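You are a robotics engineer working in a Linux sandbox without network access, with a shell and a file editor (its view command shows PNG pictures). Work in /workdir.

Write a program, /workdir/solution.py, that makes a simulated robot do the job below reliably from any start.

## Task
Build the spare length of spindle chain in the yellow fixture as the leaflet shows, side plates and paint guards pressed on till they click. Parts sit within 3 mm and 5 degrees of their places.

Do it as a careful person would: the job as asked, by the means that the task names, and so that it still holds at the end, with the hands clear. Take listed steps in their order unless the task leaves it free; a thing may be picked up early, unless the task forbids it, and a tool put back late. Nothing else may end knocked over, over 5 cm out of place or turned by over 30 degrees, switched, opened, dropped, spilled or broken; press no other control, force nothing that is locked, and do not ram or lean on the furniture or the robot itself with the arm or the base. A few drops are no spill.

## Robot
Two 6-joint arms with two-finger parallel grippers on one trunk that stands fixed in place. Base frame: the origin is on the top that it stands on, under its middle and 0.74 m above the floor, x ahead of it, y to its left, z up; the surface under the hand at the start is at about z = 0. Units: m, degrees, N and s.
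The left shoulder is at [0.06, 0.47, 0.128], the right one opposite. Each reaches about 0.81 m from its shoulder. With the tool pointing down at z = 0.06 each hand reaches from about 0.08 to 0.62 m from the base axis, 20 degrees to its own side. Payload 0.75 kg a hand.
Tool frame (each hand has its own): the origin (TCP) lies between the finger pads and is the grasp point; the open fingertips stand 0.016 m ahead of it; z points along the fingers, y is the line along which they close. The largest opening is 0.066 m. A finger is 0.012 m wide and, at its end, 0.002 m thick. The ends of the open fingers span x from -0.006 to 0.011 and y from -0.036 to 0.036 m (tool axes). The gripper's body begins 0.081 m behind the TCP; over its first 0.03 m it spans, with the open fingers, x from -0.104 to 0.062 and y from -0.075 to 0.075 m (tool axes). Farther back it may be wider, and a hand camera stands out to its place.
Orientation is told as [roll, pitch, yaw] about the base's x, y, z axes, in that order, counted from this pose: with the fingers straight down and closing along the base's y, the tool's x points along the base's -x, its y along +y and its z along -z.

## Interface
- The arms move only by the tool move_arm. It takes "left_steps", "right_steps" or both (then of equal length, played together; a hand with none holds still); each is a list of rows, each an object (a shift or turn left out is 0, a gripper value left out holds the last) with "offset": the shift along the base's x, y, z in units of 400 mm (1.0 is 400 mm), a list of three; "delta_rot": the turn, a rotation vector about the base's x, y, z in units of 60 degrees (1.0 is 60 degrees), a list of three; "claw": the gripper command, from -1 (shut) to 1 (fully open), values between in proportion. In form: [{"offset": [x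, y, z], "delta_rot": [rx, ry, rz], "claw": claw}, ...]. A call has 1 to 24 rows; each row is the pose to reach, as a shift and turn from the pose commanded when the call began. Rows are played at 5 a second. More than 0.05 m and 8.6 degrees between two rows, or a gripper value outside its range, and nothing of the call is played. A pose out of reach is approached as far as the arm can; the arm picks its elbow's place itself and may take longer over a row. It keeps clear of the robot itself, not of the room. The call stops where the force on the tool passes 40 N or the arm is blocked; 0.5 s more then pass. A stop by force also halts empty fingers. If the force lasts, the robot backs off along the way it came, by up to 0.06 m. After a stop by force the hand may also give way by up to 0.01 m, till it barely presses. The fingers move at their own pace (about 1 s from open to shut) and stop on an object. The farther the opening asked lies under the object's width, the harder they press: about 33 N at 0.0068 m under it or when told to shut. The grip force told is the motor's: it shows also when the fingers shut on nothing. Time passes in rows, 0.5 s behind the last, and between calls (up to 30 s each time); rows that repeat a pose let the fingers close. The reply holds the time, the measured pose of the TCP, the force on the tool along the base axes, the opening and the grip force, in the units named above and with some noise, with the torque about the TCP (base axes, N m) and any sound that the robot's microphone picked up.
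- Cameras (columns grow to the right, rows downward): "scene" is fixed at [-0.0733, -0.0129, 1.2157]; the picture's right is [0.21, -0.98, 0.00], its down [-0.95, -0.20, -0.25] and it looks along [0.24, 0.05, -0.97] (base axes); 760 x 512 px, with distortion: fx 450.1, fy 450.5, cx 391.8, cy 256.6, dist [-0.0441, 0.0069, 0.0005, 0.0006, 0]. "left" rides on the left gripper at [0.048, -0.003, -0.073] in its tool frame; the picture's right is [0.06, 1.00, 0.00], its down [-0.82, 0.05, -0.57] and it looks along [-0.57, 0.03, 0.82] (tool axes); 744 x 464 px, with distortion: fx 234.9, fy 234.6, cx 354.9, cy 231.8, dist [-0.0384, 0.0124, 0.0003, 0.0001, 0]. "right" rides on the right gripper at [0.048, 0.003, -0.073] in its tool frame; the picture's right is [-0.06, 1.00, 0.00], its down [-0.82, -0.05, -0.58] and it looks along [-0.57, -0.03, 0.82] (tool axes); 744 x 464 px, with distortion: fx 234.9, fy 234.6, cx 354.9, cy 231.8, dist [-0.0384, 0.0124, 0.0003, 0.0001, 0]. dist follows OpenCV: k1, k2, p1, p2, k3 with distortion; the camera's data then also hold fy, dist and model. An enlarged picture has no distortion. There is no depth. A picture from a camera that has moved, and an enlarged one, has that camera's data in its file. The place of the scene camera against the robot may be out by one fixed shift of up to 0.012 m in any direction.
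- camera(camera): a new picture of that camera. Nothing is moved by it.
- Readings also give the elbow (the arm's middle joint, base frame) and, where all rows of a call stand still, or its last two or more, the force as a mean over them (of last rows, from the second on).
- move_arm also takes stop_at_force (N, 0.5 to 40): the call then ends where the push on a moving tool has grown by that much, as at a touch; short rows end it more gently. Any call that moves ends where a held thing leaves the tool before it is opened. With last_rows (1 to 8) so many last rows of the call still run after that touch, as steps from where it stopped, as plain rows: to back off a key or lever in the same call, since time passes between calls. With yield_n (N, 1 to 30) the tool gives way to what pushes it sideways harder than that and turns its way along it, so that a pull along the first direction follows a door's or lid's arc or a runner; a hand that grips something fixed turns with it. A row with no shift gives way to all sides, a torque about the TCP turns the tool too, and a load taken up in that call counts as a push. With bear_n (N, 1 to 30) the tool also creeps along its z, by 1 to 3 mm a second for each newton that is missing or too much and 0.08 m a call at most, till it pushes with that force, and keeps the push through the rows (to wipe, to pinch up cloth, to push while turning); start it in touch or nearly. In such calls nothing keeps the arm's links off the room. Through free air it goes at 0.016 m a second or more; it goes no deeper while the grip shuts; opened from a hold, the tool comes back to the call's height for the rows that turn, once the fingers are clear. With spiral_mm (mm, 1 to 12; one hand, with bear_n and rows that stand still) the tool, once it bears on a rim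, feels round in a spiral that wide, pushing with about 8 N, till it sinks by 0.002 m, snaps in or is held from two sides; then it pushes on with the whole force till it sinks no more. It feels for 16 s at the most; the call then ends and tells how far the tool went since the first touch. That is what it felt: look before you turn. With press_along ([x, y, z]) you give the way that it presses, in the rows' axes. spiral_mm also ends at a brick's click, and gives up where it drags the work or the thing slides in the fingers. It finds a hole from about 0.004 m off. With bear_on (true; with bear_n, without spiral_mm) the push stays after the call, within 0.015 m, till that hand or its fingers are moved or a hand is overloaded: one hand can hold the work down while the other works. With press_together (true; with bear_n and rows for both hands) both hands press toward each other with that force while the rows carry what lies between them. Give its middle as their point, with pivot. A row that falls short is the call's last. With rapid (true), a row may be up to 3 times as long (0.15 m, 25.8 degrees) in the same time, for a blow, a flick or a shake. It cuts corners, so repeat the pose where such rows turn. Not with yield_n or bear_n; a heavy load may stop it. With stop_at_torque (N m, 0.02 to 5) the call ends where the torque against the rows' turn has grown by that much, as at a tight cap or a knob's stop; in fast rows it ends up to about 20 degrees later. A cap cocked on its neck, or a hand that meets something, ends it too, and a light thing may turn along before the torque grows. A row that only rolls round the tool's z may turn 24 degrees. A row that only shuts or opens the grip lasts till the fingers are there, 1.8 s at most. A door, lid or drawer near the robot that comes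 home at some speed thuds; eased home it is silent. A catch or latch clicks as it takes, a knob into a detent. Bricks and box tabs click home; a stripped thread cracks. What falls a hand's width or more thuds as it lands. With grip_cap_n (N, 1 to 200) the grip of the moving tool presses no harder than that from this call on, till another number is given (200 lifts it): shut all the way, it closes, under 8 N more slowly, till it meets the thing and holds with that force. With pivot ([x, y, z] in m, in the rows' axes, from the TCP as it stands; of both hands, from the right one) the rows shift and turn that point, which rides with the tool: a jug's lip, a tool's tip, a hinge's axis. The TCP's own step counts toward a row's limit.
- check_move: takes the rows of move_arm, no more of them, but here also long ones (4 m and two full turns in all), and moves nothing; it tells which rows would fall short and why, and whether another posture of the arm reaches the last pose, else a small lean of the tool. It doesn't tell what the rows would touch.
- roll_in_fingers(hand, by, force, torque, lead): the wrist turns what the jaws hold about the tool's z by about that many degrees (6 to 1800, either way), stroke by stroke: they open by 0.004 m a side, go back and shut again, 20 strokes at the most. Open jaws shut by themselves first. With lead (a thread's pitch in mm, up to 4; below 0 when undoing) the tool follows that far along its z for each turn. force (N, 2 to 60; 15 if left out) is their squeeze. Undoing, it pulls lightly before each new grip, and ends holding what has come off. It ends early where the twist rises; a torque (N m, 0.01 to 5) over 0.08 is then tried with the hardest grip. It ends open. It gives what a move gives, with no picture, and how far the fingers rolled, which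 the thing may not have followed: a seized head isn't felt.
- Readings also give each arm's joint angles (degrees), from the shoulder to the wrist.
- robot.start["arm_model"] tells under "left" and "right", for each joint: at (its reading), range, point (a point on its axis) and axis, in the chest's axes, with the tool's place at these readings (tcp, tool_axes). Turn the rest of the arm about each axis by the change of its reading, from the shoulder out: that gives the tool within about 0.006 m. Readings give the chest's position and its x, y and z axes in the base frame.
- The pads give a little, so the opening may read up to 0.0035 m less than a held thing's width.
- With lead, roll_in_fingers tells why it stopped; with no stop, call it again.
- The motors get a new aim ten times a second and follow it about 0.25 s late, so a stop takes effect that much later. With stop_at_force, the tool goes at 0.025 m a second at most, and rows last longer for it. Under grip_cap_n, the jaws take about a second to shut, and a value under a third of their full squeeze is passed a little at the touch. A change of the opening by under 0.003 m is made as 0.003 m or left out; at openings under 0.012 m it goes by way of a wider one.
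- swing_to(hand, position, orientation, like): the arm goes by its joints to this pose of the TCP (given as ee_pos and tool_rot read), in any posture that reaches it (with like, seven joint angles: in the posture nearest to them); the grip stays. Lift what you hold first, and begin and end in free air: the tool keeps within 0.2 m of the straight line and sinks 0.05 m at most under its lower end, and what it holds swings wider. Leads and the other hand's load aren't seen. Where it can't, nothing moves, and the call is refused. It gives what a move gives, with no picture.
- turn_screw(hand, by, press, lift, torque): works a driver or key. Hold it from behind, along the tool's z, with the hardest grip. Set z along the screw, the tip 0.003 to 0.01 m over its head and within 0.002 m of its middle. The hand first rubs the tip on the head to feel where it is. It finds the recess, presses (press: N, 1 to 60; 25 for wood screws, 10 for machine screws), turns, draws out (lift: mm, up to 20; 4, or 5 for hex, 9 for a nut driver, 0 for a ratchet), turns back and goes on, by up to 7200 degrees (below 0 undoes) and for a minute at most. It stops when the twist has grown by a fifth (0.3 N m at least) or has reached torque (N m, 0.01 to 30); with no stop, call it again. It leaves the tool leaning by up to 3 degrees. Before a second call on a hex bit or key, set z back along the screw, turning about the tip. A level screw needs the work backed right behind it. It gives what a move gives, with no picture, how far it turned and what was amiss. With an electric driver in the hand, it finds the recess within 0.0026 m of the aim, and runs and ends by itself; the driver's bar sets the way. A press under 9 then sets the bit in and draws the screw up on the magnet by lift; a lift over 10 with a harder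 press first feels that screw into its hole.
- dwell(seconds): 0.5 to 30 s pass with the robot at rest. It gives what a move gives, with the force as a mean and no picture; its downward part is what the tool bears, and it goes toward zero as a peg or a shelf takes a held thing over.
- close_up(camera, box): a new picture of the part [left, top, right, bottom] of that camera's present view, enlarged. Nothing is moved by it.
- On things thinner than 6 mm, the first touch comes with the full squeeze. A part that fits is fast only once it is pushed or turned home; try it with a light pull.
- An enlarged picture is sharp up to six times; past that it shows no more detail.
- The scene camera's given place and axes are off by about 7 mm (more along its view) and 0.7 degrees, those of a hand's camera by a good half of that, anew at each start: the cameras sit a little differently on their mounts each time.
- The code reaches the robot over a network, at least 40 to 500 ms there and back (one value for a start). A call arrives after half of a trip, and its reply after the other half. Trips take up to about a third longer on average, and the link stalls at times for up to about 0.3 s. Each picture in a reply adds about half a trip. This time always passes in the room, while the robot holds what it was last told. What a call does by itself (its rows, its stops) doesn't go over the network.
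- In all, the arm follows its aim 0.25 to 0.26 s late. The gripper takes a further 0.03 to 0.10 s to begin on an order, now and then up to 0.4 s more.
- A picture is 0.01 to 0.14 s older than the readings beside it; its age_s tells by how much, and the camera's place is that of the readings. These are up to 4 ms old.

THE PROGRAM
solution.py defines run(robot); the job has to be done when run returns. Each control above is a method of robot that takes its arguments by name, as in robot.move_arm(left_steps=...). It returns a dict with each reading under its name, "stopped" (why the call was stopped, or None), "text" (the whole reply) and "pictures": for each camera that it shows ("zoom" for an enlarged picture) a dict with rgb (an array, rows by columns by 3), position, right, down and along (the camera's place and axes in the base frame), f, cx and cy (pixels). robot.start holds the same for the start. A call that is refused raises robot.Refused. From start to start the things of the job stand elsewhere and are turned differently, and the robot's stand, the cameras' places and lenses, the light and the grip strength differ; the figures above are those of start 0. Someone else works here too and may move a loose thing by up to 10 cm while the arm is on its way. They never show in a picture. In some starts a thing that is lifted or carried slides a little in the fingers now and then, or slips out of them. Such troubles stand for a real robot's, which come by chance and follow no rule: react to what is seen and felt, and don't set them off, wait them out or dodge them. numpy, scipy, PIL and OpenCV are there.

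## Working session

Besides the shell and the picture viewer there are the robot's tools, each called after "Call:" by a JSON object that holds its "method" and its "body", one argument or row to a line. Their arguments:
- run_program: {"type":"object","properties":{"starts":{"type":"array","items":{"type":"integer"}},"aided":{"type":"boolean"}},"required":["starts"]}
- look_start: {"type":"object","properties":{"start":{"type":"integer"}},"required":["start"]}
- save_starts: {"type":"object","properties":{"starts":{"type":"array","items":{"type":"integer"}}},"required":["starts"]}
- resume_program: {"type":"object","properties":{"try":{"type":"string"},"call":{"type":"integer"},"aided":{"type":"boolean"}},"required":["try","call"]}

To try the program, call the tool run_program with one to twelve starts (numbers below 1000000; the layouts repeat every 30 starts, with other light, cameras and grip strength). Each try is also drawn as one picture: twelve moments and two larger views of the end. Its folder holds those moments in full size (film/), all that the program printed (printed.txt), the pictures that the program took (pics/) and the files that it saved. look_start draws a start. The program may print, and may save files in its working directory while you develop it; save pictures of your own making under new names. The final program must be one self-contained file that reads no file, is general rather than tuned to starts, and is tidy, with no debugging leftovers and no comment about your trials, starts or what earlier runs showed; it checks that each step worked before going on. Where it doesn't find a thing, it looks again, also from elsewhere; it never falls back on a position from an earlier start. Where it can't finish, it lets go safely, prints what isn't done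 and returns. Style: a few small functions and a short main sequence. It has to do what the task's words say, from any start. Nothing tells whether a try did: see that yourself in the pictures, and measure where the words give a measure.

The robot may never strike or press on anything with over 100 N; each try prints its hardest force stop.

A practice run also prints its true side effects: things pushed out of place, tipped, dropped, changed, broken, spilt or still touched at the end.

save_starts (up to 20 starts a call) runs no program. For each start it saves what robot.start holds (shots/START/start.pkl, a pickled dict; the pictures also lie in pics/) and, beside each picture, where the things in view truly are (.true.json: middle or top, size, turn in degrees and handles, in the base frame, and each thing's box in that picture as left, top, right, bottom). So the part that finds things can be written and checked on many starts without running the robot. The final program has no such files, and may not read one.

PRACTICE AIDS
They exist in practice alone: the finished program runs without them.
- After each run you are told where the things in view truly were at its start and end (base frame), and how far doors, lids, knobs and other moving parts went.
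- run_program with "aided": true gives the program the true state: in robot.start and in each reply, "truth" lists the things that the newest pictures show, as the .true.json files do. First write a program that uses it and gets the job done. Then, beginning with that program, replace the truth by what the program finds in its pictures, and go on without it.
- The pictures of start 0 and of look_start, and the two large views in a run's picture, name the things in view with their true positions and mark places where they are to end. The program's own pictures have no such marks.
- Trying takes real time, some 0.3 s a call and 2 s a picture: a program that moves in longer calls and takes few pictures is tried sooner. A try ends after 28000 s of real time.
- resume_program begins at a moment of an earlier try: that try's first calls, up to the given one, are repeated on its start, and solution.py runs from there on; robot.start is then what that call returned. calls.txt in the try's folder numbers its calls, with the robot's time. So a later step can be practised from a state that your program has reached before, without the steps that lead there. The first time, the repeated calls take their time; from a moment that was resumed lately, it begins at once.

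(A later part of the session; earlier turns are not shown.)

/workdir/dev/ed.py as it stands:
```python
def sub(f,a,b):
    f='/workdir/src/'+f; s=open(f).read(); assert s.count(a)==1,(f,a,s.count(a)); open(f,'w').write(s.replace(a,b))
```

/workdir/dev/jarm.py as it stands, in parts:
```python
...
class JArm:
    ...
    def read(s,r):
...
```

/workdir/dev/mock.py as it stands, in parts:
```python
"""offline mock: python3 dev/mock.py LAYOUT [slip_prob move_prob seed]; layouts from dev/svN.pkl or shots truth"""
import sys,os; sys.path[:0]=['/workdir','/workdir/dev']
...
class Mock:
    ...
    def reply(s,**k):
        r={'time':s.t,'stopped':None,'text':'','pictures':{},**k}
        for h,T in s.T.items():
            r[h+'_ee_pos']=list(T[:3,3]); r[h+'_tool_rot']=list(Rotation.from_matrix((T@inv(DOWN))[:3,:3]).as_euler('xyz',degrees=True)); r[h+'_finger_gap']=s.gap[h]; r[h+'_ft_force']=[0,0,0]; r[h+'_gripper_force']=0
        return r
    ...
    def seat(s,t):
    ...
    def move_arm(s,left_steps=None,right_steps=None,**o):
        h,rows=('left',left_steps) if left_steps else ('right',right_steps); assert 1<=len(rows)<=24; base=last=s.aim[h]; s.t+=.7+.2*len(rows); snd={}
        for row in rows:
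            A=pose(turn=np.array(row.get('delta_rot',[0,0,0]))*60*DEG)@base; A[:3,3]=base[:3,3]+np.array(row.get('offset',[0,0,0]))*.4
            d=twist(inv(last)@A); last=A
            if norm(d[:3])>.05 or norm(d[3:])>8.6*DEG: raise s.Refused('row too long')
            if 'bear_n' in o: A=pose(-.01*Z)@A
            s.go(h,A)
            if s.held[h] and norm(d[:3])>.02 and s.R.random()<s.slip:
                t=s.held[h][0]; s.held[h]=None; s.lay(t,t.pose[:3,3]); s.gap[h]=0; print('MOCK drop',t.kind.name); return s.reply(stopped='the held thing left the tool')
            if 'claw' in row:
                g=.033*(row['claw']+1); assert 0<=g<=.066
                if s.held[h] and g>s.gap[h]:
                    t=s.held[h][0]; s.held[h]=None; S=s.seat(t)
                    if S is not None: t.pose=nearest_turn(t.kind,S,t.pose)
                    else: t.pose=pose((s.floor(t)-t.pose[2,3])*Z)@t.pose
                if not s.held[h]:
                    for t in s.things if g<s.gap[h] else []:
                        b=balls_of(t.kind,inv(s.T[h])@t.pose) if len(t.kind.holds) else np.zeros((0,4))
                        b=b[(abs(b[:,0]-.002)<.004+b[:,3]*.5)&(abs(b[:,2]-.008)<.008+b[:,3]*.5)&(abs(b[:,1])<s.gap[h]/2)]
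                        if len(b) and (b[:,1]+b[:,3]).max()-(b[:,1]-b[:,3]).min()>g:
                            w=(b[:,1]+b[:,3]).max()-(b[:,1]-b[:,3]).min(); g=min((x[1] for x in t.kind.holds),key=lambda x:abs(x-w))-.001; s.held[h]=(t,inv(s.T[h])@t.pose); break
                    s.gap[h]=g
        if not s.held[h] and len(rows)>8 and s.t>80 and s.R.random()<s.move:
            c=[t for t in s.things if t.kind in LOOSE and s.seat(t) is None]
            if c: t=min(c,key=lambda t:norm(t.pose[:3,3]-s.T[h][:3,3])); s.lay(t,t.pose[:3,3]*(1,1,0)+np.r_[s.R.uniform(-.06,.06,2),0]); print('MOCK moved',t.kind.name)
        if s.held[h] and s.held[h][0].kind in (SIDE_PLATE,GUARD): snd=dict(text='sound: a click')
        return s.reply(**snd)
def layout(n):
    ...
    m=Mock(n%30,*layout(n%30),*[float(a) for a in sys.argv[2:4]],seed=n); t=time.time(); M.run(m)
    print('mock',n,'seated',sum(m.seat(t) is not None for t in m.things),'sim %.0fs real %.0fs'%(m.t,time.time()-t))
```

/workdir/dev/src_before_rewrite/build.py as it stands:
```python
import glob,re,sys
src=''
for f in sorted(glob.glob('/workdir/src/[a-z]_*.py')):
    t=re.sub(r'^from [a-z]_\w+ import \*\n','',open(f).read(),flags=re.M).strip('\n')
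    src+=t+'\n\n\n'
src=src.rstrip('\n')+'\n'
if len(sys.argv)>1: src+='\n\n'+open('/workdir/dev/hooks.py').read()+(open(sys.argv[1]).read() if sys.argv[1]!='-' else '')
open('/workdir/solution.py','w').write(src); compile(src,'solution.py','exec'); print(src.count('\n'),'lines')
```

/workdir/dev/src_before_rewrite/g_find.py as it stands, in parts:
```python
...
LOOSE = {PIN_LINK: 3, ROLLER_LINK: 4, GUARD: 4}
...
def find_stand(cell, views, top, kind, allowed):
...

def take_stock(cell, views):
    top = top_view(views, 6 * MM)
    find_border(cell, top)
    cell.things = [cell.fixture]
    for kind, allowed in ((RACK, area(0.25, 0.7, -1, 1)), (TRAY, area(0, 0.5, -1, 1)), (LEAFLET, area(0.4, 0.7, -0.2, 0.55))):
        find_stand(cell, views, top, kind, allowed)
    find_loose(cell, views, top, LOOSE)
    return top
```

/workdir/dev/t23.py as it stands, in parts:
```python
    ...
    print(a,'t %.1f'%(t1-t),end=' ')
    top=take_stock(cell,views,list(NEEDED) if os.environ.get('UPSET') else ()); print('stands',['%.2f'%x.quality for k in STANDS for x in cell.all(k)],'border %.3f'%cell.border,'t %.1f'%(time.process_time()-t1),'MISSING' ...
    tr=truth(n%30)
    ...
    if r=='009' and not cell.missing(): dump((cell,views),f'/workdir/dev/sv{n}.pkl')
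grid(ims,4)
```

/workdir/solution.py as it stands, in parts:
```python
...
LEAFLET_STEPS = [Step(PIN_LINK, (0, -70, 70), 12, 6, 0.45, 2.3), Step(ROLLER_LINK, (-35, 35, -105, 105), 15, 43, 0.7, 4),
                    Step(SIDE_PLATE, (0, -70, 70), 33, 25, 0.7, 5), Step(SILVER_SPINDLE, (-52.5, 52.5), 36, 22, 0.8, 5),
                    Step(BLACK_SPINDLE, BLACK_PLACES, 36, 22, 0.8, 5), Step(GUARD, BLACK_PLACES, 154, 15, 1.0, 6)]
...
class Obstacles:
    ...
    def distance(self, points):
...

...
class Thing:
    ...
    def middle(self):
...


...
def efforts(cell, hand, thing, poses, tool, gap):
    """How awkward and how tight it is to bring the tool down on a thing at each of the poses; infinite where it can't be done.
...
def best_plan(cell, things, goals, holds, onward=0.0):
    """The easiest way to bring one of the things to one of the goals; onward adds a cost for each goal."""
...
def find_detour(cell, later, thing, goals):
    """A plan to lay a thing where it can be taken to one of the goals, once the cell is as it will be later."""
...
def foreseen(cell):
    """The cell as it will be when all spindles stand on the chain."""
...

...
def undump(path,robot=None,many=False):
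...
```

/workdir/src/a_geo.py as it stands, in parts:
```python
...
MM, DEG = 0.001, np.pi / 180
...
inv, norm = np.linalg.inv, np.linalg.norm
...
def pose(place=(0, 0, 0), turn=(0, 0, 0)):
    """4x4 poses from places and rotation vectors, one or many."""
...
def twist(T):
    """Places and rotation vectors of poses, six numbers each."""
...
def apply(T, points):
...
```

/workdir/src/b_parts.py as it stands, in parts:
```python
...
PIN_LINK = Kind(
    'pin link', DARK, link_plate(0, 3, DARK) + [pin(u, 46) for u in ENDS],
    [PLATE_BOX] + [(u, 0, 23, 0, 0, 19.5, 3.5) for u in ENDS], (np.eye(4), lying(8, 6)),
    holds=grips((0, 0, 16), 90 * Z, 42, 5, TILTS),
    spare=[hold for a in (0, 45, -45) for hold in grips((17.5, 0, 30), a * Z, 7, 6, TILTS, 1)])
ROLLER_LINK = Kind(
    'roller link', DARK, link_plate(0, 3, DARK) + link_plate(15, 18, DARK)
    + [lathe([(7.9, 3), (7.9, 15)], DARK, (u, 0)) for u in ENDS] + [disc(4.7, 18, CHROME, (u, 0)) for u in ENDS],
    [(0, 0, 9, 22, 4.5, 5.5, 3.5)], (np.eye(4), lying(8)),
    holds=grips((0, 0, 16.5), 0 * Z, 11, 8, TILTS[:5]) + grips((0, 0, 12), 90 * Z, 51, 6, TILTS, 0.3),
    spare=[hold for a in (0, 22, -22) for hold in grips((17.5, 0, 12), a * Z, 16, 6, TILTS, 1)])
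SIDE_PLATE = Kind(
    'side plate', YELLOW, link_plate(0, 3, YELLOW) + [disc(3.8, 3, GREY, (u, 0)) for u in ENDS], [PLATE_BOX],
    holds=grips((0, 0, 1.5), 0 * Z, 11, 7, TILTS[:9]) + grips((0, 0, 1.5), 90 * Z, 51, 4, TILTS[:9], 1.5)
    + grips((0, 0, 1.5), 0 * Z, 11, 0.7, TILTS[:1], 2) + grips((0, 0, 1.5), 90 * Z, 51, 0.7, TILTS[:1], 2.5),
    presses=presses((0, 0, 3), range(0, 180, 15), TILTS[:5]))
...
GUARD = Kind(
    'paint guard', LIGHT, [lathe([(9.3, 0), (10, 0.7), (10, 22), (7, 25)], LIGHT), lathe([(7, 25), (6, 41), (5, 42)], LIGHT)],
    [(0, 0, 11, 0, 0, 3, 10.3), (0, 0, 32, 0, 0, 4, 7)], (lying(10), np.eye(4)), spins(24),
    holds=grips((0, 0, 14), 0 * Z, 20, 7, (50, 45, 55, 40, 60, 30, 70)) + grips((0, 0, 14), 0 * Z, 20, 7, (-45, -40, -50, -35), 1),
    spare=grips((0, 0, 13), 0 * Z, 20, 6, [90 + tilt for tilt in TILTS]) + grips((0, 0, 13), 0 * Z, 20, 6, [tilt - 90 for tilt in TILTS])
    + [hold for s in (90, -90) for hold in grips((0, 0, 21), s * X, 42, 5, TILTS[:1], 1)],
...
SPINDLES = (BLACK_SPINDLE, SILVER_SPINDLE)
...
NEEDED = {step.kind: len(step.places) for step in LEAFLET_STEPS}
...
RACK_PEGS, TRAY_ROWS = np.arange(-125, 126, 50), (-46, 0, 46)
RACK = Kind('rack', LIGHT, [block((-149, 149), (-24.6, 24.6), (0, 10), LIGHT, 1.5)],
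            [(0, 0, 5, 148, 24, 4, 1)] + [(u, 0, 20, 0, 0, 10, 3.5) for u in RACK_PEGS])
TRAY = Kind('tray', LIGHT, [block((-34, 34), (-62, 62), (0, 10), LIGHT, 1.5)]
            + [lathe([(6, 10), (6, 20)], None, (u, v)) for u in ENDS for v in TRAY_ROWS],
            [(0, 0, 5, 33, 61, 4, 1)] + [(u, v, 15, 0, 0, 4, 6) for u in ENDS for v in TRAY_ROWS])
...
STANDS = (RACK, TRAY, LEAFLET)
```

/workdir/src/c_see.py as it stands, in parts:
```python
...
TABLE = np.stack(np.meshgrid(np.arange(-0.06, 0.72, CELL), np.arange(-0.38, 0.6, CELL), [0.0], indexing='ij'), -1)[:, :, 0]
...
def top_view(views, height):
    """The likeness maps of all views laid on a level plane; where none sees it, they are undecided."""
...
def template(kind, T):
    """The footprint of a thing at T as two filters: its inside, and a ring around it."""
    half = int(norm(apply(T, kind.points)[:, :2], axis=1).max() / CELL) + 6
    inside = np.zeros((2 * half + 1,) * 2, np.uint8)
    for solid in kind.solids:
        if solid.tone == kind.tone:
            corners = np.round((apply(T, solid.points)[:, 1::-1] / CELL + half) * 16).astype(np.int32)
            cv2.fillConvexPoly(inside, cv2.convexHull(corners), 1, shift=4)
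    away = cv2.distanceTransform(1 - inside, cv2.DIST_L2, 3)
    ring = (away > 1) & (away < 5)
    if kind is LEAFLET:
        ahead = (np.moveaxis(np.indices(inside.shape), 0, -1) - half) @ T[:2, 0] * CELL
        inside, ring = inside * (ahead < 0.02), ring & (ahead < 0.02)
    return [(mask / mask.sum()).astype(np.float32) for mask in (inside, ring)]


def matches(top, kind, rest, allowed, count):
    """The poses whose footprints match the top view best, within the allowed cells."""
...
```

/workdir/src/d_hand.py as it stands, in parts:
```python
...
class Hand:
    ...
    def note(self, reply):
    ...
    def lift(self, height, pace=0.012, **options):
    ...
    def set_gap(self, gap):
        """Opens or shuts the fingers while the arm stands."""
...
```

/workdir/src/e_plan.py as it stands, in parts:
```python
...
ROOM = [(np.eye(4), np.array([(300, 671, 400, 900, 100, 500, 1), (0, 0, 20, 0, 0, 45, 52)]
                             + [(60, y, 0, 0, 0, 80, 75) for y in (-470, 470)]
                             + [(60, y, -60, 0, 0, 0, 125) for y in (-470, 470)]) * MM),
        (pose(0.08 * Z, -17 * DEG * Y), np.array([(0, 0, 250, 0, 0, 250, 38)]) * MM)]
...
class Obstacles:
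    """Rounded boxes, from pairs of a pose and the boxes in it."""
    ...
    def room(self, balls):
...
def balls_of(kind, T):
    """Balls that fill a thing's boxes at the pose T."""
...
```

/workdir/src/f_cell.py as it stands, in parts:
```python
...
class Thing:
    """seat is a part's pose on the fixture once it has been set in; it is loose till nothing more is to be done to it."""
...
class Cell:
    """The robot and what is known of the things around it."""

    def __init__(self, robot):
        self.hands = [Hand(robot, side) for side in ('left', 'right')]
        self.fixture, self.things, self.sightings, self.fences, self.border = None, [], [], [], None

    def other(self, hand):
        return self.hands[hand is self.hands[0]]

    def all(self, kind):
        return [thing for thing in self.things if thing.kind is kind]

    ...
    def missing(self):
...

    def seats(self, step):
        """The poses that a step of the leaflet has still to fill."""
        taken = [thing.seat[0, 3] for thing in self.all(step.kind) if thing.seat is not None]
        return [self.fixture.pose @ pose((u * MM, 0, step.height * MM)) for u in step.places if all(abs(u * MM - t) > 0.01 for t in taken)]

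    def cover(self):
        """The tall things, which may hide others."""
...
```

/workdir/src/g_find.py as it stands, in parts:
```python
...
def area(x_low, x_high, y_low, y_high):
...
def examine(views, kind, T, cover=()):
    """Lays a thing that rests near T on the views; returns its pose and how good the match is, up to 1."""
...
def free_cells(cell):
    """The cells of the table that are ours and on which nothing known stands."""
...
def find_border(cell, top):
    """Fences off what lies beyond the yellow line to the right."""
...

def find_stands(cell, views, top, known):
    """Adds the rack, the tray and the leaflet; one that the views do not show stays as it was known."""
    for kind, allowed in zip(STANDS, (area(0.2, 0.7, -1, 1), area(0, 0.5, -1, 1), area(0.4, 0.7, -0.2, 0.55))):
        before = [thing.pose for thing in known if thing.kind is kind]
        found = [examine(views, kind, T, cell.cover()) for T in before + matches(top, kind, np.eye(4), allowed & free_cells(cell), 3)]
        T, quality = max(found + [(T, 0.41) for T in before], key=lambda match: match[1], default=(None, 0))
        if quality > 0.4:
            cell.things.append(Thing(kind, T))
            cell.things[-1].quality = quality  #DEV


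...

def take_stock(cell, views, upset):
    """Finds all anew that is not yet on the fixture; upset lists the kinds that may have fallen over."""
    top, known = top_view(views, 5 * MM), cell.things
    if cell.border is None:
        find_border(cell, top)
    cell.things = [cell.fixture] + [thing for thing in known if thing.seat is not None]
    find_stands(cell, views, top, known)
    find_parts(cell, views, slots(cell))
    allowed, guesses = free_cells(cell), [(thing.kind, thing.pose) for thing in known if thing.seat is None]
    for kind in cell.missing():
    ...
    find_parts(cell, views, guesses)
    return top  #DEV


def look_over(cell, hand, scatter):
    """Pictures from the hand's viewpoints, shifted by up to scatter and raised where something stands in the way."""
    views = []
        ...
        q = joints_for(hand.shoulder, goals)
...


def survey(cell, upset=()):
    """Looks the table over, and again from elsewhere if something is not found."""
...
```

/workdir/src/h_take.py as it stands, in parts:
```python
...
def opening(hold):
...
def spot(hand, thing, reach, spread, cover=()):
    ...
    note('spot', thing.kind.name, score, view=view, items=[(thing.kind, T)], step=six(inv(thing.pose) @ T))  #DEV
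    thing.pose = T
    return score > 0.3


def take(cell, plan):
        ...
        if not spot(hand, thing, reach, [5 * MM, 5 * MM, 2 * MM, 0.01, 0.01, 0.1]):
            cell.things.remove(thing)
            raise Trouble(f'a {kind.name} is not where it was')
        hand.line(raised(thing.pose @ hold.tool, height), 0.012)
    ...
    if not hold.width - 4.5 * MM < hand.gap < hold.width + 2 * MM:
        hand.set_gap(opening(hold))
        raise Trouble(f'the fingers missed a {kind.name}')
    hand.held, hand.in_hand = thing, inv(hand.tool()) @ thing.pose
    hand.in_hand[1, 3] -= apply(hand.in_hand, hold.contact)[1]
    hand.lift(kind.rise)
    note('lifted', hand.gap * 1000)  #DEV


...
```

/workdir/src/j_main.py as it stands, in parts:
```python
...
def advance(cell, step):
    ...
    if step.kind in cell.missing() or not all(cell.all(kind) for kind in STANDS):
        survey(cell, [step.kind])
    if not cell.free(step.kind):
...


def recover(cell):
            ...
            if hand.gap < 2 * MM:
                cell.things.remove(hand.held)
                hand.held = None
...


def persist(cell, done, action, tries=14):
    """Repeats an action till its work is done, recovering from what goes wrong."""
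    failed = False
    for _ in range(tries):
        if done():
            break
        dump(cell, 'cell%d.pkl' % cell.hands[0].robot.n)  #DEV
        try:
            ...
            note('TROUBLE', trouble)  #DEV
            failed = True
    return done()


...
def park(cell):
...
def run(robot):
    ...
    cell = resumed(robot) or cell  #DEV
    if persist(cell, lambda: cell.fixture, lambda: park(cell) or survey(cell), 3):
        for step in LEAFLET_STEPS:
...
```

```bash
cd /workdir && rm -f pics/m.png; sed -i 's/^grid(ims,4)/grid([cv2.resize(i,None,fx=1.3,fy=1.3) for i in ims],3)/' dev/t23.py; python3 dev/t23.py 10 12 15 | cut -c1-150
```

```text
10 t 5.3 stands ['0.66', '0.42', '0.58'] border -0.300 t 13.6 
   pin 3 0.70 4;   rol 4 0.71 3;   sid 3 0.54 110;   sil 2 0.48 5;   bla 4 0.70 4;   pai 4 0.74 -; next ['0.54si', '0.53si'] ['-0.13piro', '-0.17piro'
12 t 5.3 stands ['0.63', '0.61'] border -0.292 t 13.4 
   pin 3 0.69 6;   rol 4 0.70 8;   sid 3 0.68 8;   sil 2 0.42 9;   bla 4 0.72 8;   pai 4 0.64 -; next ['0.53pa', '0.34ro'] ['-0.09piro', '-0.15piro']
15 t 5.2 stands ['0.63', '0.57', '0.61'] border -0.298 t 12.4 MISSING
   pin 2 0.64 12;   rol 4 0.71 12;   sid 3 0.66 12;   sil 2 0.43 12;   bla 4 0.74 13;   pai 4 0.72 -; next ['0.28pi', '0.27ro'] ['-0.06piro', '-0.16pi
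```

View /workdir/pics/m.png

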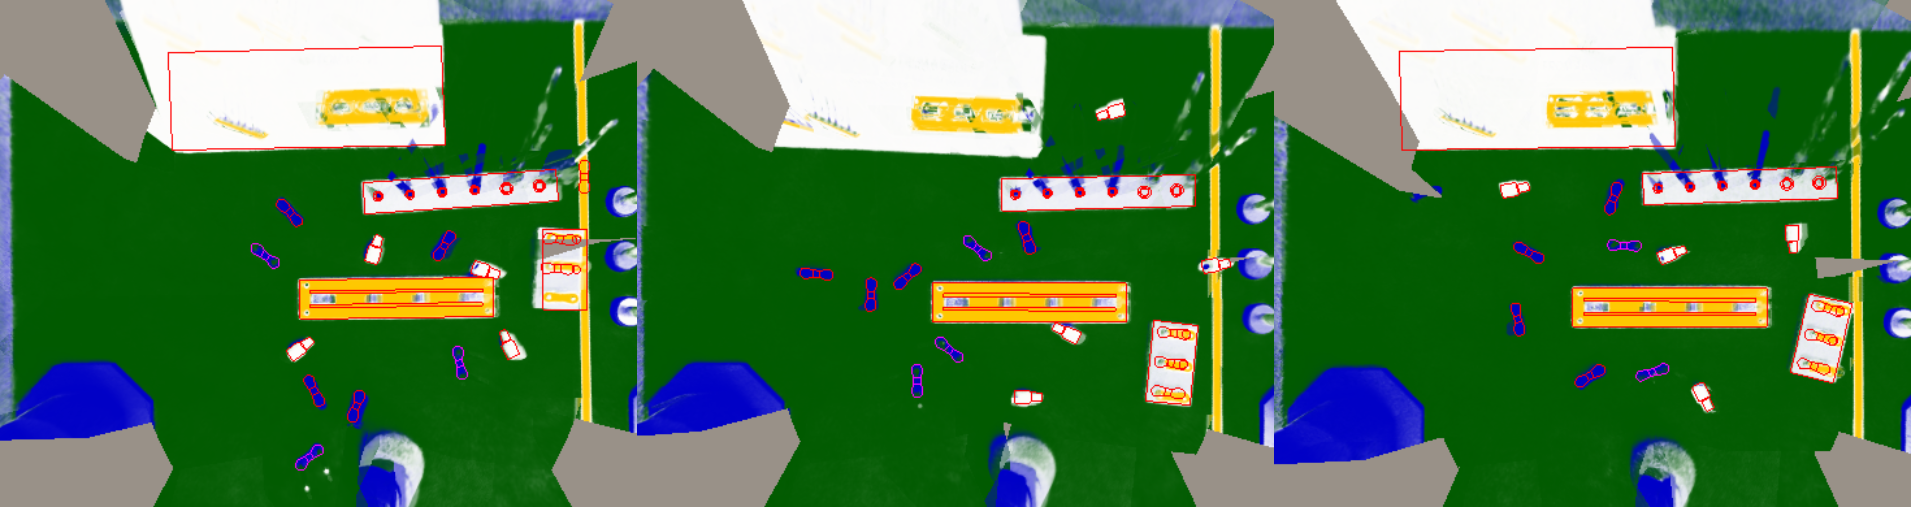

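```bash
cd /workdir && python3 - <<'E'
import sys; sys.path.insert(0,'dev')
from ed import sub
s=open('src/g_find.py').read()
a,b=s.index('def find_stands'),s.index('def look_over')
s=s[:a]+'''def find_stand(cell, views, top, kind, allowed, before):
    """Adds the rack, the tray or the leaflet; if the views do not show it, it stays where it was known before."""
    found = [examine(views, kind, T, cell.cover()) for T in before + matches(top, kind, np.eye(4), allowed & free_cells(cell), 3)]
    for T, _ in sorted(found, key=lambda match: -match[1])[:1]:
        found += [examine(views, kind, T @ pose(way * np.ptp(kind.points, axis=0) / 15), cell.cover()) for way in (X, -X, Y, -Y)]
    T, quality = max(found + [(T, 0.36) for T in before], key=lambda match: match[1], default=(None, 0))
    if quality > 0.35:
        cell.things.append(Thing(kind, T))
        cell.things[-1].quality = quality  #DEV


def slots(cell):
    """The kinds and poses of the parts that the tray and the rack may hold."""
    return ([(SIDE_PLATE, tray.pose @ pose((0, v * MM, 20 * MM))) for tray in cell.all(TRAY) for v in TRAY_ROWS]
            + [(kind, rack.pose @ pose((u * MM, 0, 10 * MM))) for rack in cell.all(RACK) for u in RACK_PEGS for kind in SPINDLES])


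def find_parts(cell, views, likely, possible):
    """Adds the parts that the views show near the guesses, the best matches first, till their numbers are full.

    Likely places need less evidence, and places that a part was seen to have left need more."""
    found = []
    for k, (kind, guess) in enumerate(likely + possible):
        if kind in cell.missing():
            T, quality = examine(views, kind, guess, cell.cover())
            left = any(other is kind and norm(apply(T, kind.middle) - apply(was, kind.middle)) < 0.015 for other, was in cell.vacated)
            found.append((kind, T, quality + 0.12 * (k < len(likely)) - 0.12 * left))
    cell.found = getattr(cell, 'found', []) + found  #DEV
    for kind, T, quality in sorted(found, key=lambda match: -match[2]):
        others = Obstacles(ROOM + [(thing.pose, thing.kind.boxes) for other in NEEDED for thing in cell.free(other)])
        if quality > 0.42 and kind in cell.missing() and others.room(balls_of(kind, T)) > -3 * MM:
            cell.things.append(Thing(kind, T))
            cell.things[-1].quality = quality  #DEV


def take_stock(cell, views):
    """Finds all anew that is not yet on the fixture."""
    top, known = top_view(views, 5 * MM), [(thing.kind, thing.pose) for thing in cell.things if thing.seat is None]
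    if cell.border is None:
        find_border(cell, top)
    cell.things = [cell.fixture] + [thing for thing in cell.things if thing.seat is not None]
    for kind, allowed in zip(STANDS, (area(0.2, 0.7, -1, 1), area(0, 0.5, -1, 1), area(0.4, 0.7, -0.2, 0.55))):
        find_stand(cell, views, top, kind, allowed, [T for other, T in known if other is kind])
    find_parts(cell, views, [slot for slot in slots(cell) if slot[0] not in cell.upset], [])
    free, guesses = free_cells(cell), cell.vacated[-2:]
    for kind in cell.missing():
        allowed = free & ((abs(TABLE[..., 1] - cell.border) > 0.012) | (kind is not SIDE_PLATE))
        rests = kind.rests if kind in cell.upset else kind.rests[:kind in (PIN_LINK, ROLLER_LINK, GUARD)]
        guesses += [(kind, T) for rest in rests for T in matches(top, kind, rest, allowed, 10)]
    find_parts(cell, views, known + [slot for slot in slots(cell) if slot[0] in cell.upset], guesses)
    return top  #DEV


'''+s[b:]
s=s.replace("def survey(cell, upset=()):","def survey(cell):").replace("take_stock(cell, views, upset)","take_stock(cell, views)")
open('src/g_find.py','w').write(s)
sub('f_cell.py','''    """The robot and what is known of the things around it."""
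''','''    """The robot and what is known of the things around it.

    vacated lists the kinds and poses of parts that are gone from there, upset the kinds of which one was lost."""
''')
sub('f_cell.py','''None, [], [], [], None
''','''None, [], [], [], None
        self.vacated, self.upset = [], []
''')
sub('f_cell.py','''    def seats(self''','''    def lose(self, thing):
        self.things.remove(thing)
        self.vacated.append((thing.kind, thing.pose))
        self.upset.append(thing.kind)

    def seats(self''')
sub('h_take.py','''            cell.things.remove(thing)
''','''            cell.lose(thing)
''')
sub('h_take.py','''        hand.set_gap(opening(hold))
''','''        hand.set_gap(opening(hold))
        hand.lift(kind.rise)
        cell.lose(thing)
''')
sub('h_take.py','''    hand.lift(kind.rise)
    note('lifted\'''','''    cell.vacated.append((kind, thing.pose))
    hand.lift(kind.rise)
    note('lifted\'''')
sub('h_take.py','''    thing.pose = T
    return score > 0.3
''','''    thing.pose = T if score > 0.3 else thing.pose
    return score > 0.3
''')
sub('j_main.py','cell.things.remove(hand.held)','cell.lose(hand.held)')
sub('j_main.py','survey(cell, [step.kind])','survey(cell)')
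sub('c_see.py','if solid.tone == kind.tone:','if solid.tone is kind.tone:')
s=open('dev/t23.py').read().replace("top=take_stock(cell,views,list(NEEDED) if os.environ.get('UPSET') else ())","cell.vacated=[]; cell.upset=list(NEEDED) if os.environ.get('UPSET') else []; top=take_stock(cell,views)")
open('dev/t23.py','w').write(s)
E
python3 src/build.py - && (python3 dev/t23.py 0 1 2 6 7 9 016:1 016:2 > /tmp/a.txt 2>&1 & python3 dev/t23.py 10 12 13 15 16 18 016:9 016:12 > /tmp/b.txt 2>&1; wait; cat /tmp/a.txt /tmp/b.txt | cut -c1-170)
```

```text
1493 lines
0 t 5.1 stands ['0.65', '0.66', '0.49'] border -0.202 t 13.9 
   pin 3 0.57 6;   rol 4 0.59 11;   sid 3 0.73 6;   sil 2 0.53 10;   bla 4 0.74 8;   pai 4 0.62 -; next ['0.37pa', '0.35pa'] ['-0.10piro', '-0.14piro']
1 t 5.1 stands ['0.58', '0.70', '0.59'] border -0.198 t 14.3 
   pin 3 0.62 3;   rol 4 0.53 2;   sid 3 0.82 6;   sil 2 0.51 6;   bla 4 0.78 7;   pai 4 0.68 -; next ['0.36pa', '0.27pa'] ['-0.04piro', '-0.09piro']
2 t 4.9 stands ['0.59', '0.63', '0.65'] border -0.296 t 12.6 
   pin 3 0.65 4;   rol 4 0.66 5;   sid 3 0.79 8;   sil 2 0.52 8;   bla 4 0.73 6;   pai 4 0.59 -; next ['0.30ro', '0.28pa'] ['-0.15piro', '-0.15ropi']
6 t 4.8 stands ['0.58', '0.61', '0.71'] border -0.198 t 12.3 
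   pin 3 0.60 8;   rol 4 0.72 7;   sid 3 0.67 11;   sil 2 0.51 9;   bla 4 0.75 9;   pai 4 0.58 -; next ['0.32pa', '0.30ro'] ['-0.05piro', '-0.20ropi']
7 t 3.9 stands ['0.67', '0.56', '0.60'] border -0.302 t 11.2 
   pin 3 0.69 5;   rol 4 0.70 5;   sid 3 0.78 4;   sil 2 0.62 2;   bla 4 0.65 4;   pai 4 0.77 -; next ['0.34ro', '0.33pi'] ['-0.16piro', '-0.20piro']
9 t 4.2 stands ['0.66', '0.62', '0.75'] border -0.200 t 11.5 
   pin 3 0.57 4;   rol 4 0.65 5;   sid 3 0.73 6;   sil 2 0.51 7;   bla 4 0.76 6;   pai 4 0.71 -; next ['0.28pa', '0.24ro'] ['-0.13ropi', '-0.14piro']
016:1 t 0.0 stands ['0.65', '0.70', '0.69'] border -0.194 t 10.9 
   pin 3 0.62 7;   rol 4 0.67 7;   sid 3 0.82 8;   sil 2 0.54 7;   bla 4 0.79 8;   pai 4 0.69 -; next ['0.31pi', '0.29pi'] ['-0.11piro', '-0.11piro']
016:2 t 0.0 stands ['0.62', '0.61', '0.60'] border -0.300 t 10.3 
   pin 3 0.66 2;   rol 4 0.69 3;   sid 3 0.81 5;   sil 2 0.57 5;   bla 4 0.81 5;   pai 4 0.64 -; next ['0.27pi', '0.26ro'] ['-0.15piro', '-0.15piro']
10 t 5.4 stands ['0.67', '0.50', '0.58'] border -0.300 t 13.2 
   pin 3 0.70 4;   rol 4 0.71 3;   sid 3 0.80 5;   sil 2 0.58 5;   bla 4 0.81 4;   pai 4 0.74 -; next ['0.40ro', '0.34ro'] ['-0.13piro', '-0.17piro']
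12 t 5.1 stands ['0.64', '0.66', '0.57'] border -0.292 t 12.6 
   pin 3 0.69 6;   rol 4 0.70 8;   sid 3 0.80 8;   sil 2 0.52 9;   bla 4 0.84 8;   pai 4 0.64 -; next ['0.34ro', '0.31pi'] ['-0.09piro', '-0.15piro']
13 t 4.9 stands ['0.64', '0.66', '0.73'] border -0.300 t 12.9 
   pin 3 0.67 7;   rol 4 0.72 7;   sid 3 0.78 7;   sil 2 0.61 8;   bla 4 0.92 7;   pai 4 0.73 -; next ['0.24pi', '0.24pa'] ['-0.14piro', '-0.14piro']
15 t 4.6 stands ['0.64', '0.59', '0.61'] border -0.298 t 12.1 MISSING
   pin 2 0.64 12;   rol 4 0.71 12;   sid 3 0.77 11;   sil 2 0.53 12;   bla 4 0.85 13;   pai 4 0.72 -; next ['0.27ro', '0.26ro'] ['-0.06piro', '-0.16piro']
16 t 4.1 stands ['0.61', '0.56', '0.66'] border -0.298 t 10.9 
   pin 3 0.68 -;   rol 4 0.62 6;   sid 3 0.77 7;   sil 2 0.46 7;   bla 4 0.65 5;   pai 4 0.48 -; next ['0.34pa', '0.31ro'] ['-0.02blsi', '-0.06piro']
18 t 3.9 stands ['0.65', '0.66', '0.43'] border -0.298 t 10.2 
   pin 3 0.63 6;   rol 4 0.54 5;   sid 3 0.82 9;   sil 2 0.53 11;   bla 4 0.82 9;   pai 4 0.68 -; next ['0.31ro', '0.27ro'] ['-0.06piro', '-0.07piro']
016:9 t 0.0 stands ['0.66', '0.62', '0.75'] border -0.200 t 10.6 
   pin 3 0.59 4;   rol 4 0.66 5;   sid 3 0.74 6;   sil 2 0.53 7;   bla 4 0.83 6;   pai 4 0.71 -; next ['0.31pa', '0.28pa'] ['-0.11ropi', '-0.11ropi']
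016:12 t 0.0 stands ['0.64', '0.66', '0.59'] border -0.292 t 11.8 
   pin 3 0.67 7;   rol 4 0.70 8;   sid 3 0.80 7;   sil 2 0.54 9;   bla 4 0.85 8;   pai 4 0.65 -; next ['0.32ro', '0.29pi'] ['-0.13piro', '-0.14piro']
```

```bash
cd /workdir && python3 - <<'E'
s=open('dev/mock.py').read()
s=s.replace("g=min((x[1] for x in t.kind.holds),key=lambda x:abs(x-w))-.001","g=min((x.width for x in t.kind.holds+t.kind.spare),key=lambda x:abs(x-w))-.001")
s=s.replace("t.kind in LOOSE and","t.kind in NEEDED and")
s=s.replace("        if s.held[h] and s.held[h][0].kind in (SIDE_PLATE,GUARD): snd=dict(text='sound: a click')\n","""        if not s.held[h] and s.gap[h]<.002:
            tip=apply(s.T[h],.016*Z)
            for t in s.things:
                if t.kind in (SIDE_PLATE,GUARD) and s.seat(t) is not None:
                    top=apply(t.pose,t.kind.points[:,2].max()*Z); d=tip-top
                    if d[2]<0 and norm(d[:2])<.008-d[2]*.8 and d[2]>-.06:
                        s.T[h]=s.touch if hasattr(t,'touched') else pose(-d[2]*Z)@s.T[h]; s.touch=s.T[h]; t.touched=1
                        if d[2]<-.015 and not hasattr(t,'snap'): t.snap=1; snd=dict(heard='snap')
""")
s=s.replace("'sim %.0fs","'snapped',sum(hasattr(t,'snap') for t in m.things),'sim %.0fs")
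s=s.replace("r={'time':s.t,","r={'time':s.t,'heard':None,")
open('dev/mock.py','w').write(s)
E
(python3 dev/mock.py 12 > /tmp/a.txt 2>&1 & python3 dev/mock.py 0 > /tmp/b.txt 2>&1; wait; tail -n 20 /tmp/a.txt /tmp/b.txt | cut -c1-200; grep -E "TAKE|PRESS|TROUBLE|RETRY" /tmp/mock_start12/notes.txt | cut -c1-170)
```

```text
==> /tmp/a.txt <==
Trying again: the fingers missed a roller link
Trying again: the fingers missed a roller link
Trying again: the fingers missed a roller link
Trying again: the fingers missed a roller link
Trying again: the fingers missed a roller link
Trying again: the fingers missed a roller link
Trying again: the fingers missed a roller link
Trying again: the fingers missed a roller link
Trying again: the fingers missed a roller link
Trying again: the fingers missed a roller link
Trying again: the fingers missed a roller link
Trying again: the fingers missed a roller link
Trying again: the fingers missed a roller link
Trying again: the fingers missed a roller link
Not done: 4 x roller link, 3 x side plate, 2 x silver spindle, 4 x black spindle, 4 x paint guard
mock 12 seated 3 snapped 0 sim 854s real 270s

==> /tmp/b.txt <==
Trying again: the fingers missed a roller link
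Trying again: the fingers missed a roller link
Trying again: the fingers missed a roller link
Trying again: the fingers missed a roller link
Trying again: the fingers missed a roller link
Trying again: the fingers missed a roller link
Trying again: the fingers missed a roller link
Trying again: the fingers missed a roller link
Trying again: the fingers missed a roller link
Trying again: the fingers missed a roller link
Trying again: the fingers missed a roller link
Trying again: the fingers missed a roller link
Trying again: the fingers missed a roller link
Trying again: the fingers missed a roller link
Not done: 4 x roller link, 3 x side plate, 2 x silver spindle, 4 x black spindle, 4 x paint guard
mock 0 seated 3 snapped 0 sim 887s real 274s
28 49s TAKE pin link left 0 0.70 [181.2 118.3 23.0] [254.5 64.8 12.0]
47 76s TAKE pin link left 0 0.75 [133.1 168.0 23.2] [254.3 -5.2 12.0]
65 101s TAKE pin link left 2 1.42 [337.4 75.3 22.9] [254.1 -75.2 12.0]
84 130s TAKE roller link left 0 0.72 [293.6 182.5 8.9] [254.5 99.8 15.0]
92 142s TROUBLE the fingers missed a roller link
114 182s TAKE roller link left 0 0.70 [293.6 182.6 9.1] [254.5 99.8 15.0]
123 196s TROUBLE the fingers missed a roller link
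145 237s TAKE roller link left 0 0.70 [293.7 182.5 9.2] [254.5 99.8 15.0]
154 251s TROUBLE the fingers missed a roller link
177 299s TAKE roller link left 0 0.71 [293.7 182.5 9.1] [254.5 99.8 15.0]
186 312s TROUBLE the fingers missed a roller link
206 350s TAKE roller link left 0 0.70 [293.6 182.5 9.1] [254.5 99.8 15.0]
215 362s TROUBLE the fingers missed a roller link
237 404s TAKE roller link left 0 0.71 [293.6 182.5 9.0] [254.5 99.8 15.0]
246 416s TROUBLE the fingers missed a roller link
267 457s TAKE roller link left 0 0.70 [293.6 182.5 9.2] [254.5 99.8 15.0]
276 470s TROUBLE the fingers missed a roller link
298 510s TAKE roller link left 0 0.70 [293.7 182.6 9.1] [254.5 99.8 15.0]
307 523s TROUBLE the fingers missed a roller link
330 568s TAKE roller link left 0 0.70 [293.7 182.5 9.2] [254.5 99.8 15.0]
339 580s TROUBLE the fingers missed a roller link
362 625s TAKE roller link left 0 0.71 [293.6 182.6 9.1] [254.5 99.8 15.0]
371 638s TROUBLE the fingers missed a roller link
393 679s TAKE roller link left 0 0.70 [293.6 182.5 9.2] [254.5 99.8 15.0]
402 692s TROUBLE the fingers missed a roller link
424 732s TAKE roller link left 0 0.71 [293.7 182.5 9.1] [254.5 99.8 15.0]
433 745s TROUBLE the fingers missed a roller link
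455 787s TAKE roller link left 0 0.71 [293.7 182.5 9.0] [254.5 99.8 15.0]
464 800s TROUBLE the fingers missed a roller link
485 840s TAKE roller link left 0 0.70 [293.7 182.5 9.3] [254.5 99.8 15.0]
494 852s TROUBLE the fingers missed a roller link
```

```bash
cd /workdir && python3 - <<'E'
import sys; sys.path.insert(0,'dev')
from ed import sub
s=open('dev/mock.py').read()
s=s.replace("g=min((x.width for x in t.kind.holds+t.kind.spare),key=lambda x:abs(x-w))-.001","g=min(t.kind.holds+t.kind.spare,key=lambda x:norm(twist(inv(t.pose@t.kind.turns@x.tool)@s.T[h])*[30,30,30,1,1,1],axis=1).min()).width-.001")
open('dev/mock.py','w').write(s)
sub('j_main.py','''def persist(cell, done, action, tries=14):
    """Repeats an action till its work is done, recovering from what goes wrong."""
    failed = False
    for _ in range(tries):
        if done():
            break
''','''def persist(cell, done, action, tries=9):
    """Repeats an action till its work is done, recovering from what goes wrong; tells whether it was done."""
    failed = False
    while tries > 0 and not done():
''')
sub('j_main.py','''            failed = True
    return''','''            failed = True
        tries -= 1 if failed else 0.15
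    return''')
sub('j_main.py',"lambda: park(cell) or survey(cell), 3)","lambda: park(cell) or survey(cell), 1.5)")
E
python3 src/build.py -; (python3 dev/mock.py 12 > /tmp/a.txt 2>&1 & python3 dev/mock.py 0 > /tmp/b.txt 2>&1; wait; tail -n 12 /tmp/a.txt /tmp/b.txt | cut -c1-200; grep -hE "TAKE|PRESS|TROUBLE|RETRY" /tmp/mock_start12/notes.txt /tmp/mock_start0/notes.txt | cut -c1-150 | head -70)
```

```text
1492 lines
==> /tmp/a.txt <==
Trying again: no hand can bring a paint guard to its place
Trying again: no hand can bring a paint guard to its place
Trying again: no hand can bring a paint guard to its place
Trying again: no hand can bring a paint guard to its place
Trying again: no hand can bring a paint guard to its place
Trying again: no hand can bring a paint guard to its place
Trying again: no hand can bring a paint guard to its place
Trying again: no hand can bring a paint guard to its place
Not done: 1 x paint guard
mock 12 seated 19 snapped 6 sim 781s real 133s

==> /tmp/b.txt <==
Trying again: a paint guard does not sit in its place
Trying again: the fingers missed a paint guard
Trying again: the fingers missed a paint guard
Trying again: the fingers missed a paint guard
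Trying again: the fingers missed a paint guard
Trying again: the fingers missed a paint guard
Trying again: the fingers missed a paint guard
Trying again: the fingers missed a paint guard
Trying again: the fingers missed a paint guard
Not done: 2 x paint guard
mock 0 seated 19 snapped 5 sim 1181s real 218s
28 49s TAKE pin link left 0 0.70 [181.2 118.3 23.0] [254.5 64.8 12.0]
47 76s TAKE pin link left 0 0.75 [133.1 168.0 23.2] [254.3 -5.2 12.0]
65 101s TAKE pin link left 2 1.42 [337.4 75.3 22.9] [254.1 -75.2 12.0]
84 130s TAKE roller link left 0 0.72 [293.6 182.5 8.9] [254.5 99.8 15.0]
103 158s TAKE roller link left 0 0.76 [297.8 323.0 9.1] [254.4 29.8 15.0]
122 184s TAKE roller link left 0 0.86 [266.1 238.8 8.7] [254.2 -40.2 15.0]
141 212s TAKE roller link right 2 1.01 [353.5 -1.0 9.4] [254.1 -110.2 15.0]
162 248s TAKE side plate right 0 1.18 [206.8 -227.4 21.9] [254.1 -75.2 33.0]
181 273s PRESS side plate right 1.22 [63.6 22.6 3.1 0.0 64.3 63.7] [0.0 2.9 2.0 -0.0 -0.0 0.0]
191 288s TAKE side plate right 0 1.25 [115.6 -218.2 21.8] [254.3 -5.2 33.0]
210 314s PRESS side plate right 1.44 [67.5 33.9 -16.2 -0.0 72.3 -112.3] [0.0 3.3 2.2 0.0 0.0 0.0]
220 329s TAKE side plate right 0 1.51 [161.2 -222.9 21.8] [254.5 64.8 33.0]
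239 355s PRESS side plate left 1.24 [-64.1 24.2 0.5 -0.0 65.4 -64.0] [0.0 2.9 2.1 0.0 -0.0 0.0]
250 374s TAKE silver spindle right 0 0.04 [427.0 -232.4 87.8] [254.2 -57.7 36.0]
270 405s TAKE silver spindle right 0 0.14 [424.3 -182.1 88.0] [254.4 47.3 36.0]
289 433s TAKE black spindle right 0 0.08 [424.2 -132.5 76.3] [254.1 -92.7 36.0]
308 463s TAKE black spindle left 0 0.09 [420.7 16.2 77.8] [254.5 82.3 36.0]
328 494s TAKE black spindle right 0 0.43 [423.4 -82.6 76.8] [254.3 12.3 36.0]
348 526s TAKE black spindle right 1 0.84 [422.3 -32.9 77.2] [254.3 -22.7 36.0]
367 553s TAKE paint guard left 37 4.49 [108.7 -4.0 10.0] [333.3 179.8 10.0]
383 583s TAKE paint guard left 0 1.91 [346.0 196.5 10.0] [254.5 82.3 154.0]
402 610s PRESS paint guard left 1.40 [-63.6 14.6 -16.2 0.0 91.7 101.5] [0.0 2.8 2.3 -0.0 0.0 -0.0]
414 629s TAKE paint guard right 26 4.03 [311.6 -292.9 10.0] [125.0 -121.3 10.0]
428 654s TAKE paint guard right 0 1.92 [142.5 -132.9 10.0] [254.1 -92.7 154.0]
448 684s PRESS paint guard right 1.36 [63.0 12.6 -13.4 -0.0 90.8 -101.8] [0.0 2.7 2.3 0.0 0.0 0.0]
460 702s TAKE paint guard right 37 4.57 [545.6 -130.0 10.0] [144.7 -146.7 10.0]
473 725s TAKE paint guard right 0 2.10 [124.0 -150.2 10.0] [254.3 12.3 154.0]
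493 755s PRESS paint guard left 1.79 [-67.5 21.8 -26.6 1.3 84.9 -7.3] [0.0 3.3 2.5 -0.8 1.7 -0.0]
506 778s TROUBLE no hand can bring a paint guard to its place
506 778s TROUBLE no hand can bring a paint guard to its place
506 778s TROUBLE no hand can bring a paint guard to its place
506 778s TROUBLE no hand can bring a paint guard to its place
506 778s TROUBLE no hand can bring a paint guard to its place
506 778s TROUBLE no hand can bring a paint guard to its place
506 778s TROUBLE no hand can bring a paint guard to its place
506 778s TROUBLE no hand can bring a paint guard to its place
28 48s TAKE pin link left 0 0.72 [59.2 164.8 22.9] [257.9 87.2 12.0]
47 79s TAKE pin link left 0 0.73 [125.3 190.7 23.1] [259.5 157.2 12.0]
65 108s TAKE pin link left 1 0.97 [366.0 139.5 23.1] [256.2 17.3 12.0]
83 134s TAKE roller link left 0 0.70 [342.1 216.7 9.1] [258.7 122.2 15.0]
102 160s TAKE roller link left 0 0.74 [323.7 322.6 9.1] [257.0 52.2 15.0]
121 188s TAKE roller link left 0 0.75 [328.2 25.8 9.1] [260.3 192.2 15.0]
140 213s TAKE roller link right 37 4.27 [536.1 -30.3 9.1] [123.5 -33.7 0.0]
154 238s TAKE roller link right 0 0.72 [123.5 -33.7 9.0] [255.4 -17.7 15.0]
173 267s TAKE side plate right 0 1.37 [224.7 -137.4 24.1] [256.2 17.3 33.0]
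192 291s PRESS side plate left 1.39 [-66.8 31.9 -12.6 0.0 70.7 114.6] [0.0 3.2 2.1 -0.0 0.0 -0.0]
204 313s TAKE side plate right 1 1.89 [313.9 -118.5 24.0] [257.9 87.2 33.0]
225 346s PRESS side plate left 1.19 [-62.4 21.0 5.6 -0.0 63.4 -61.1] [0.0 2.8 2.0 0.0 -0.0 -0.0]
236 364s TAKE side plate left 3 2.63 [269.2 -128.3 23.9] [259.5 157.2 33.0]
255 391s PRESS side plate left 1.06 [-57.2 11.3 20.6 -0.0 58.1 -55.9] [0.0 2.4 1.9 0.0 0.0 0.0]
266 407s TAKE silver spindle right 0 0.06 [428.3 -145.4 87.5] [256.6 34.8 36.0]
286 437s TAKE silver spindle right 4 1.24 [431.6 -96.2 87.7] [259.1 139.7 36.0]
305 464s TAKE black spindle left 0 0.08 [442.9 102.6 76.9] [259.9 174.7 36.0]
325 496s TAKE black spindle right 0 0.13 [434.4 -45.6 76.2] [255.8 -0.2 36.0]
345 528s TAKE black spindle left 0 0.42 [439.9 53.1 76.9] [257.5 69.7 36.0]
365 560s TAKE black spindle left 4 0.88 [437.0 3.8 76.6] [258.3 104.7 36.0]
384 588s TAKE paint guard left 4 2.38 [396.0 190.0 10.1] [259.9 174.7 154.0]
403 619s PRESS paint guard left 1.17 [-56.2 -0.6 3.8 0.0 86.8 95.1] [0.0 2.3 2.3 -0.0 0.0 0.0]
414 635s TAKE paint guard left 24 3.65 [178.7 74.3 10.2] [169.0 -71.5 10.0]
427 655s TAKE paint guard right 2 1.96 [148.4 -75.4 10.0] [255.8 -0.2 154.0]
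449 693s PRESS paint guard right 1.90 [67.0 24.6 -31.1 1.2 86.6 -6.7] [0.0 3.3 2.5 -0.7 1.7 0.0]
461 712s TAKE paint guard right 37 4.85 [387.7 -200.7 9.9] [86.3 155.6 10.0]
474 731s TAKE paint guard left 2 2.06 [67.7 145.8 10.0] [258.3 104.7 154.0]
493 765s TROUBLE a paint guard does not sit in its place
494 767s TAKE paint guard left 5 0.78 [258.3 103.6 174.5] [257.5 69.7 154.0]
502 778s TROUBLE the fingers missed a paint guard
523 819s TAKE paint guard left 3 0.72 [258.2 104.4 175.1] [257.5 69.7 154.0]
532 833s TROUBLE the fingers missed a paint guard
555 879s TAKE paint guard left 5 0.77 [258.2 104.5 175.2] [257.5 69.7 154.0]
564 893s TROUBLE the fingers missed a paint guard
```

```bash
cd /workdir && grep -A14 "^48[5-9]" /tmp/mock_start0/notes.txt | cut -c1-190 | tail -28; cat > dev/t36.py <<'E'
import sys; sys.path[:0]=['/workdir','/workdir/dev']
from u import *
import solution as M
from solution import *
cell=undump('/tmp/mock_start12/cell250.pkl'); later=foreseen(cell)
for g in cell.all(GUARD):
    t=time.time()
    a=best_plan(cell,[g],[g.pose],GUARD.holds+GUARD.spare); b=best_plan(later,[g],[g.pose],GUARD.holds+GUARD.spare); t1=time.time()
    d=find_detour(cell,later,g,cell.seats(LEAFLET_STEPS[-1]))
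    print(g.middle()*1000,g.pose[:3,2],a.cost,b.cost,d.cost,t1-t,time.time()-t1)
    if b.cost>6:
        for k,h in enumerate(GUARD.holds+GUARD.spare):
            c=[efforts(cell,hand,g,[g.pose],h.tool,opening(h))[0][0] for hand in cell.hands]
            if min(c)<np.inf: print('   ',k,h.cost,c)
E
python3 dev/t36.py
```

```text
486 756s   in fingers [4.4] 0 [0.6 -0.0 -0.4 -0.2 -0.6 0.2] 19.00
486 756s   tip 0.92 [0.4 0.0 -0.1 0.0 -0.0 -0.0]
486 756s   seat 0.72
486 756s measure seat=[0.3 0.0 -0.1 -0.0 -0.0 0.0] off=[-0.6 -0.0 18.7 0.6 -0.6 0.1]
487 758s   settle miss=[-0.1 -0.2 -2.2] q=[-0.3 3.1 0.3 0.0 -0.1 -0.2]
488 760s entered off=[-0.1 -0.3 5.8 0.7 0.1 -0.0] F=[0.0 0.0 0.0]
489 761s down off=[-0.1 -0.3 0.0 1.0 0.1 -0.0] F=[0.0 0.0 0.0] stop=None
490 762s   in fingers [4.5] 0 [-0.5 -0.3 0.3 -0.8 0.3 1.3] 19.00
490 762s   tip 0.93 [0.6 0.0 0.0 0.0 -0.0 -0.0]
490 762s   seat 0.80
490 762s measure seat=[0.2 -0.0 0.1 0.0 0.0 0.0] off=[0.1 -0.1 0.1 2.5 0.4 -0.1]
493 765s   tip 0.90 [0.3 0.0 0.0 -0.0 -0.0 -0.0]
493 765s   seat 0.80
493 765s PLACED paint guard 0.23 off=[0.3 0.5 -0.5 4.4 -0.7 0.6]
493 765s TROUBLE a paint guard does not sit in its place
494 767s TAKE paint guard left 5 0.78 [258.3 103.6 174.5] [257.5 69.7 154.0]
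496 771s spot paint guard 0.62 step=[0.3 -0.3 0.3 -0.7 -0.3 -0.5]
498 773s spot paint guard 0.44 step=[0.1 -0.0 -0.1 -0.1 -0.7 -1.0]
500 775s gripped 10.00 miss=[1.0 0.2 2.0 0.2 0.3 -0.1]
502 778s TROUBLE the fingers missed a paint guard
523 819s stock [('fix', 258, 87, 18, 0.0), ('rac', 437, -22, 5, 0.9), ('tra', 269, -130, 13, 0.9), ('lea', 568, 281, 135, 0.91), ('pai', 534, -132, 10, 1.02), ('pai', 258, 104, 175, 0.65)]
[ 545.59 -130.02   10.03] [-0.3   0.96 -0.  ] 2.7300871874091612 2.7300871874091612 4.5787536562677085 0.04533195495605469 0.5267229080200195
[108.72  -4.01  10.01] [-0.01 -1.    0.  ] 2.591706800028615 2.9762632825145205 4.3056632390452085 0.16320037841796875 0.7390506267547607
[207.96 -60.99  10.09] [0.45 0.89 0.  ] inf inf inf 0.14593148231506348 0.5664863586425781
[ 311.6  -292.88    9.99] [ 0.17 -0.99  0.  ] 2.1187459129657324 2.1187459129657324 4.035125798121129 0.0916745662689209 0.5526957511901855
```

```bash
cd /workdir && cat > dev/t37.py <<'E'
import sys; sys.path[:0]=['/workdir','/workdir/dev']
from u import *
import solution as M
from solution import *
G=[]
for n in (0,1,2,6,7,9,10,12,13,15,16,18):
    cell,_=undump(f'/workdir/dev/sv{n}.pkl')
    for t in cell.things:
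        if t.kind in (PIN_LINK,ROLLER_LINK,GUARD):
            P=apply(t.pose,t.kind.points)
            d=min(((Obstacles([(o.pose,o.kind.boxes)]).distance(P).min(),o.kind.name) for o in cell.things if o is not t))
            G.append((round(float(d[0])*1000),t.kind.name[:3],d[1][:3],n))
print(sorted(G)[:25])
E
python3 dev/t37.py
```

```text
[(1, 'pai', 'fix', 10), (2, 'pai', 'fix', 9), (2, 'pai', 'fix', 12), (2, 'pai', 'fix', 16), (5, 'pai', 'fix', 2), (8, 'pin', 'fix', 6), (14, 'pai', 'fix', 1), (16, 'rol', 'fix', 16), (17, 'rol', 'rac', 12), (18, 'pin', 'fix', 7), (19, 'pai', 'rol', 1), (20, 'rol', 'pin', 16), (21, 'pai', 'tra', 13), (21, 'pin', 'rol', 16), (21, 'rol', 'rac', 7), (22, 'pin', 'rol', 1), (22, 'rol', 'fix', 6), (22, 'rol', 'pin', 1), (23, 'pai', 'fix', 10), (23, 'pai', 'pin', 0), (23, 'rol', 'pai', 1), (24, 'pin', 'fix', 12), (24, 'rol', 'lea', 18), (25, 'pai', 'rac', 0), (25, 'pin', 'fix', 2)]
```

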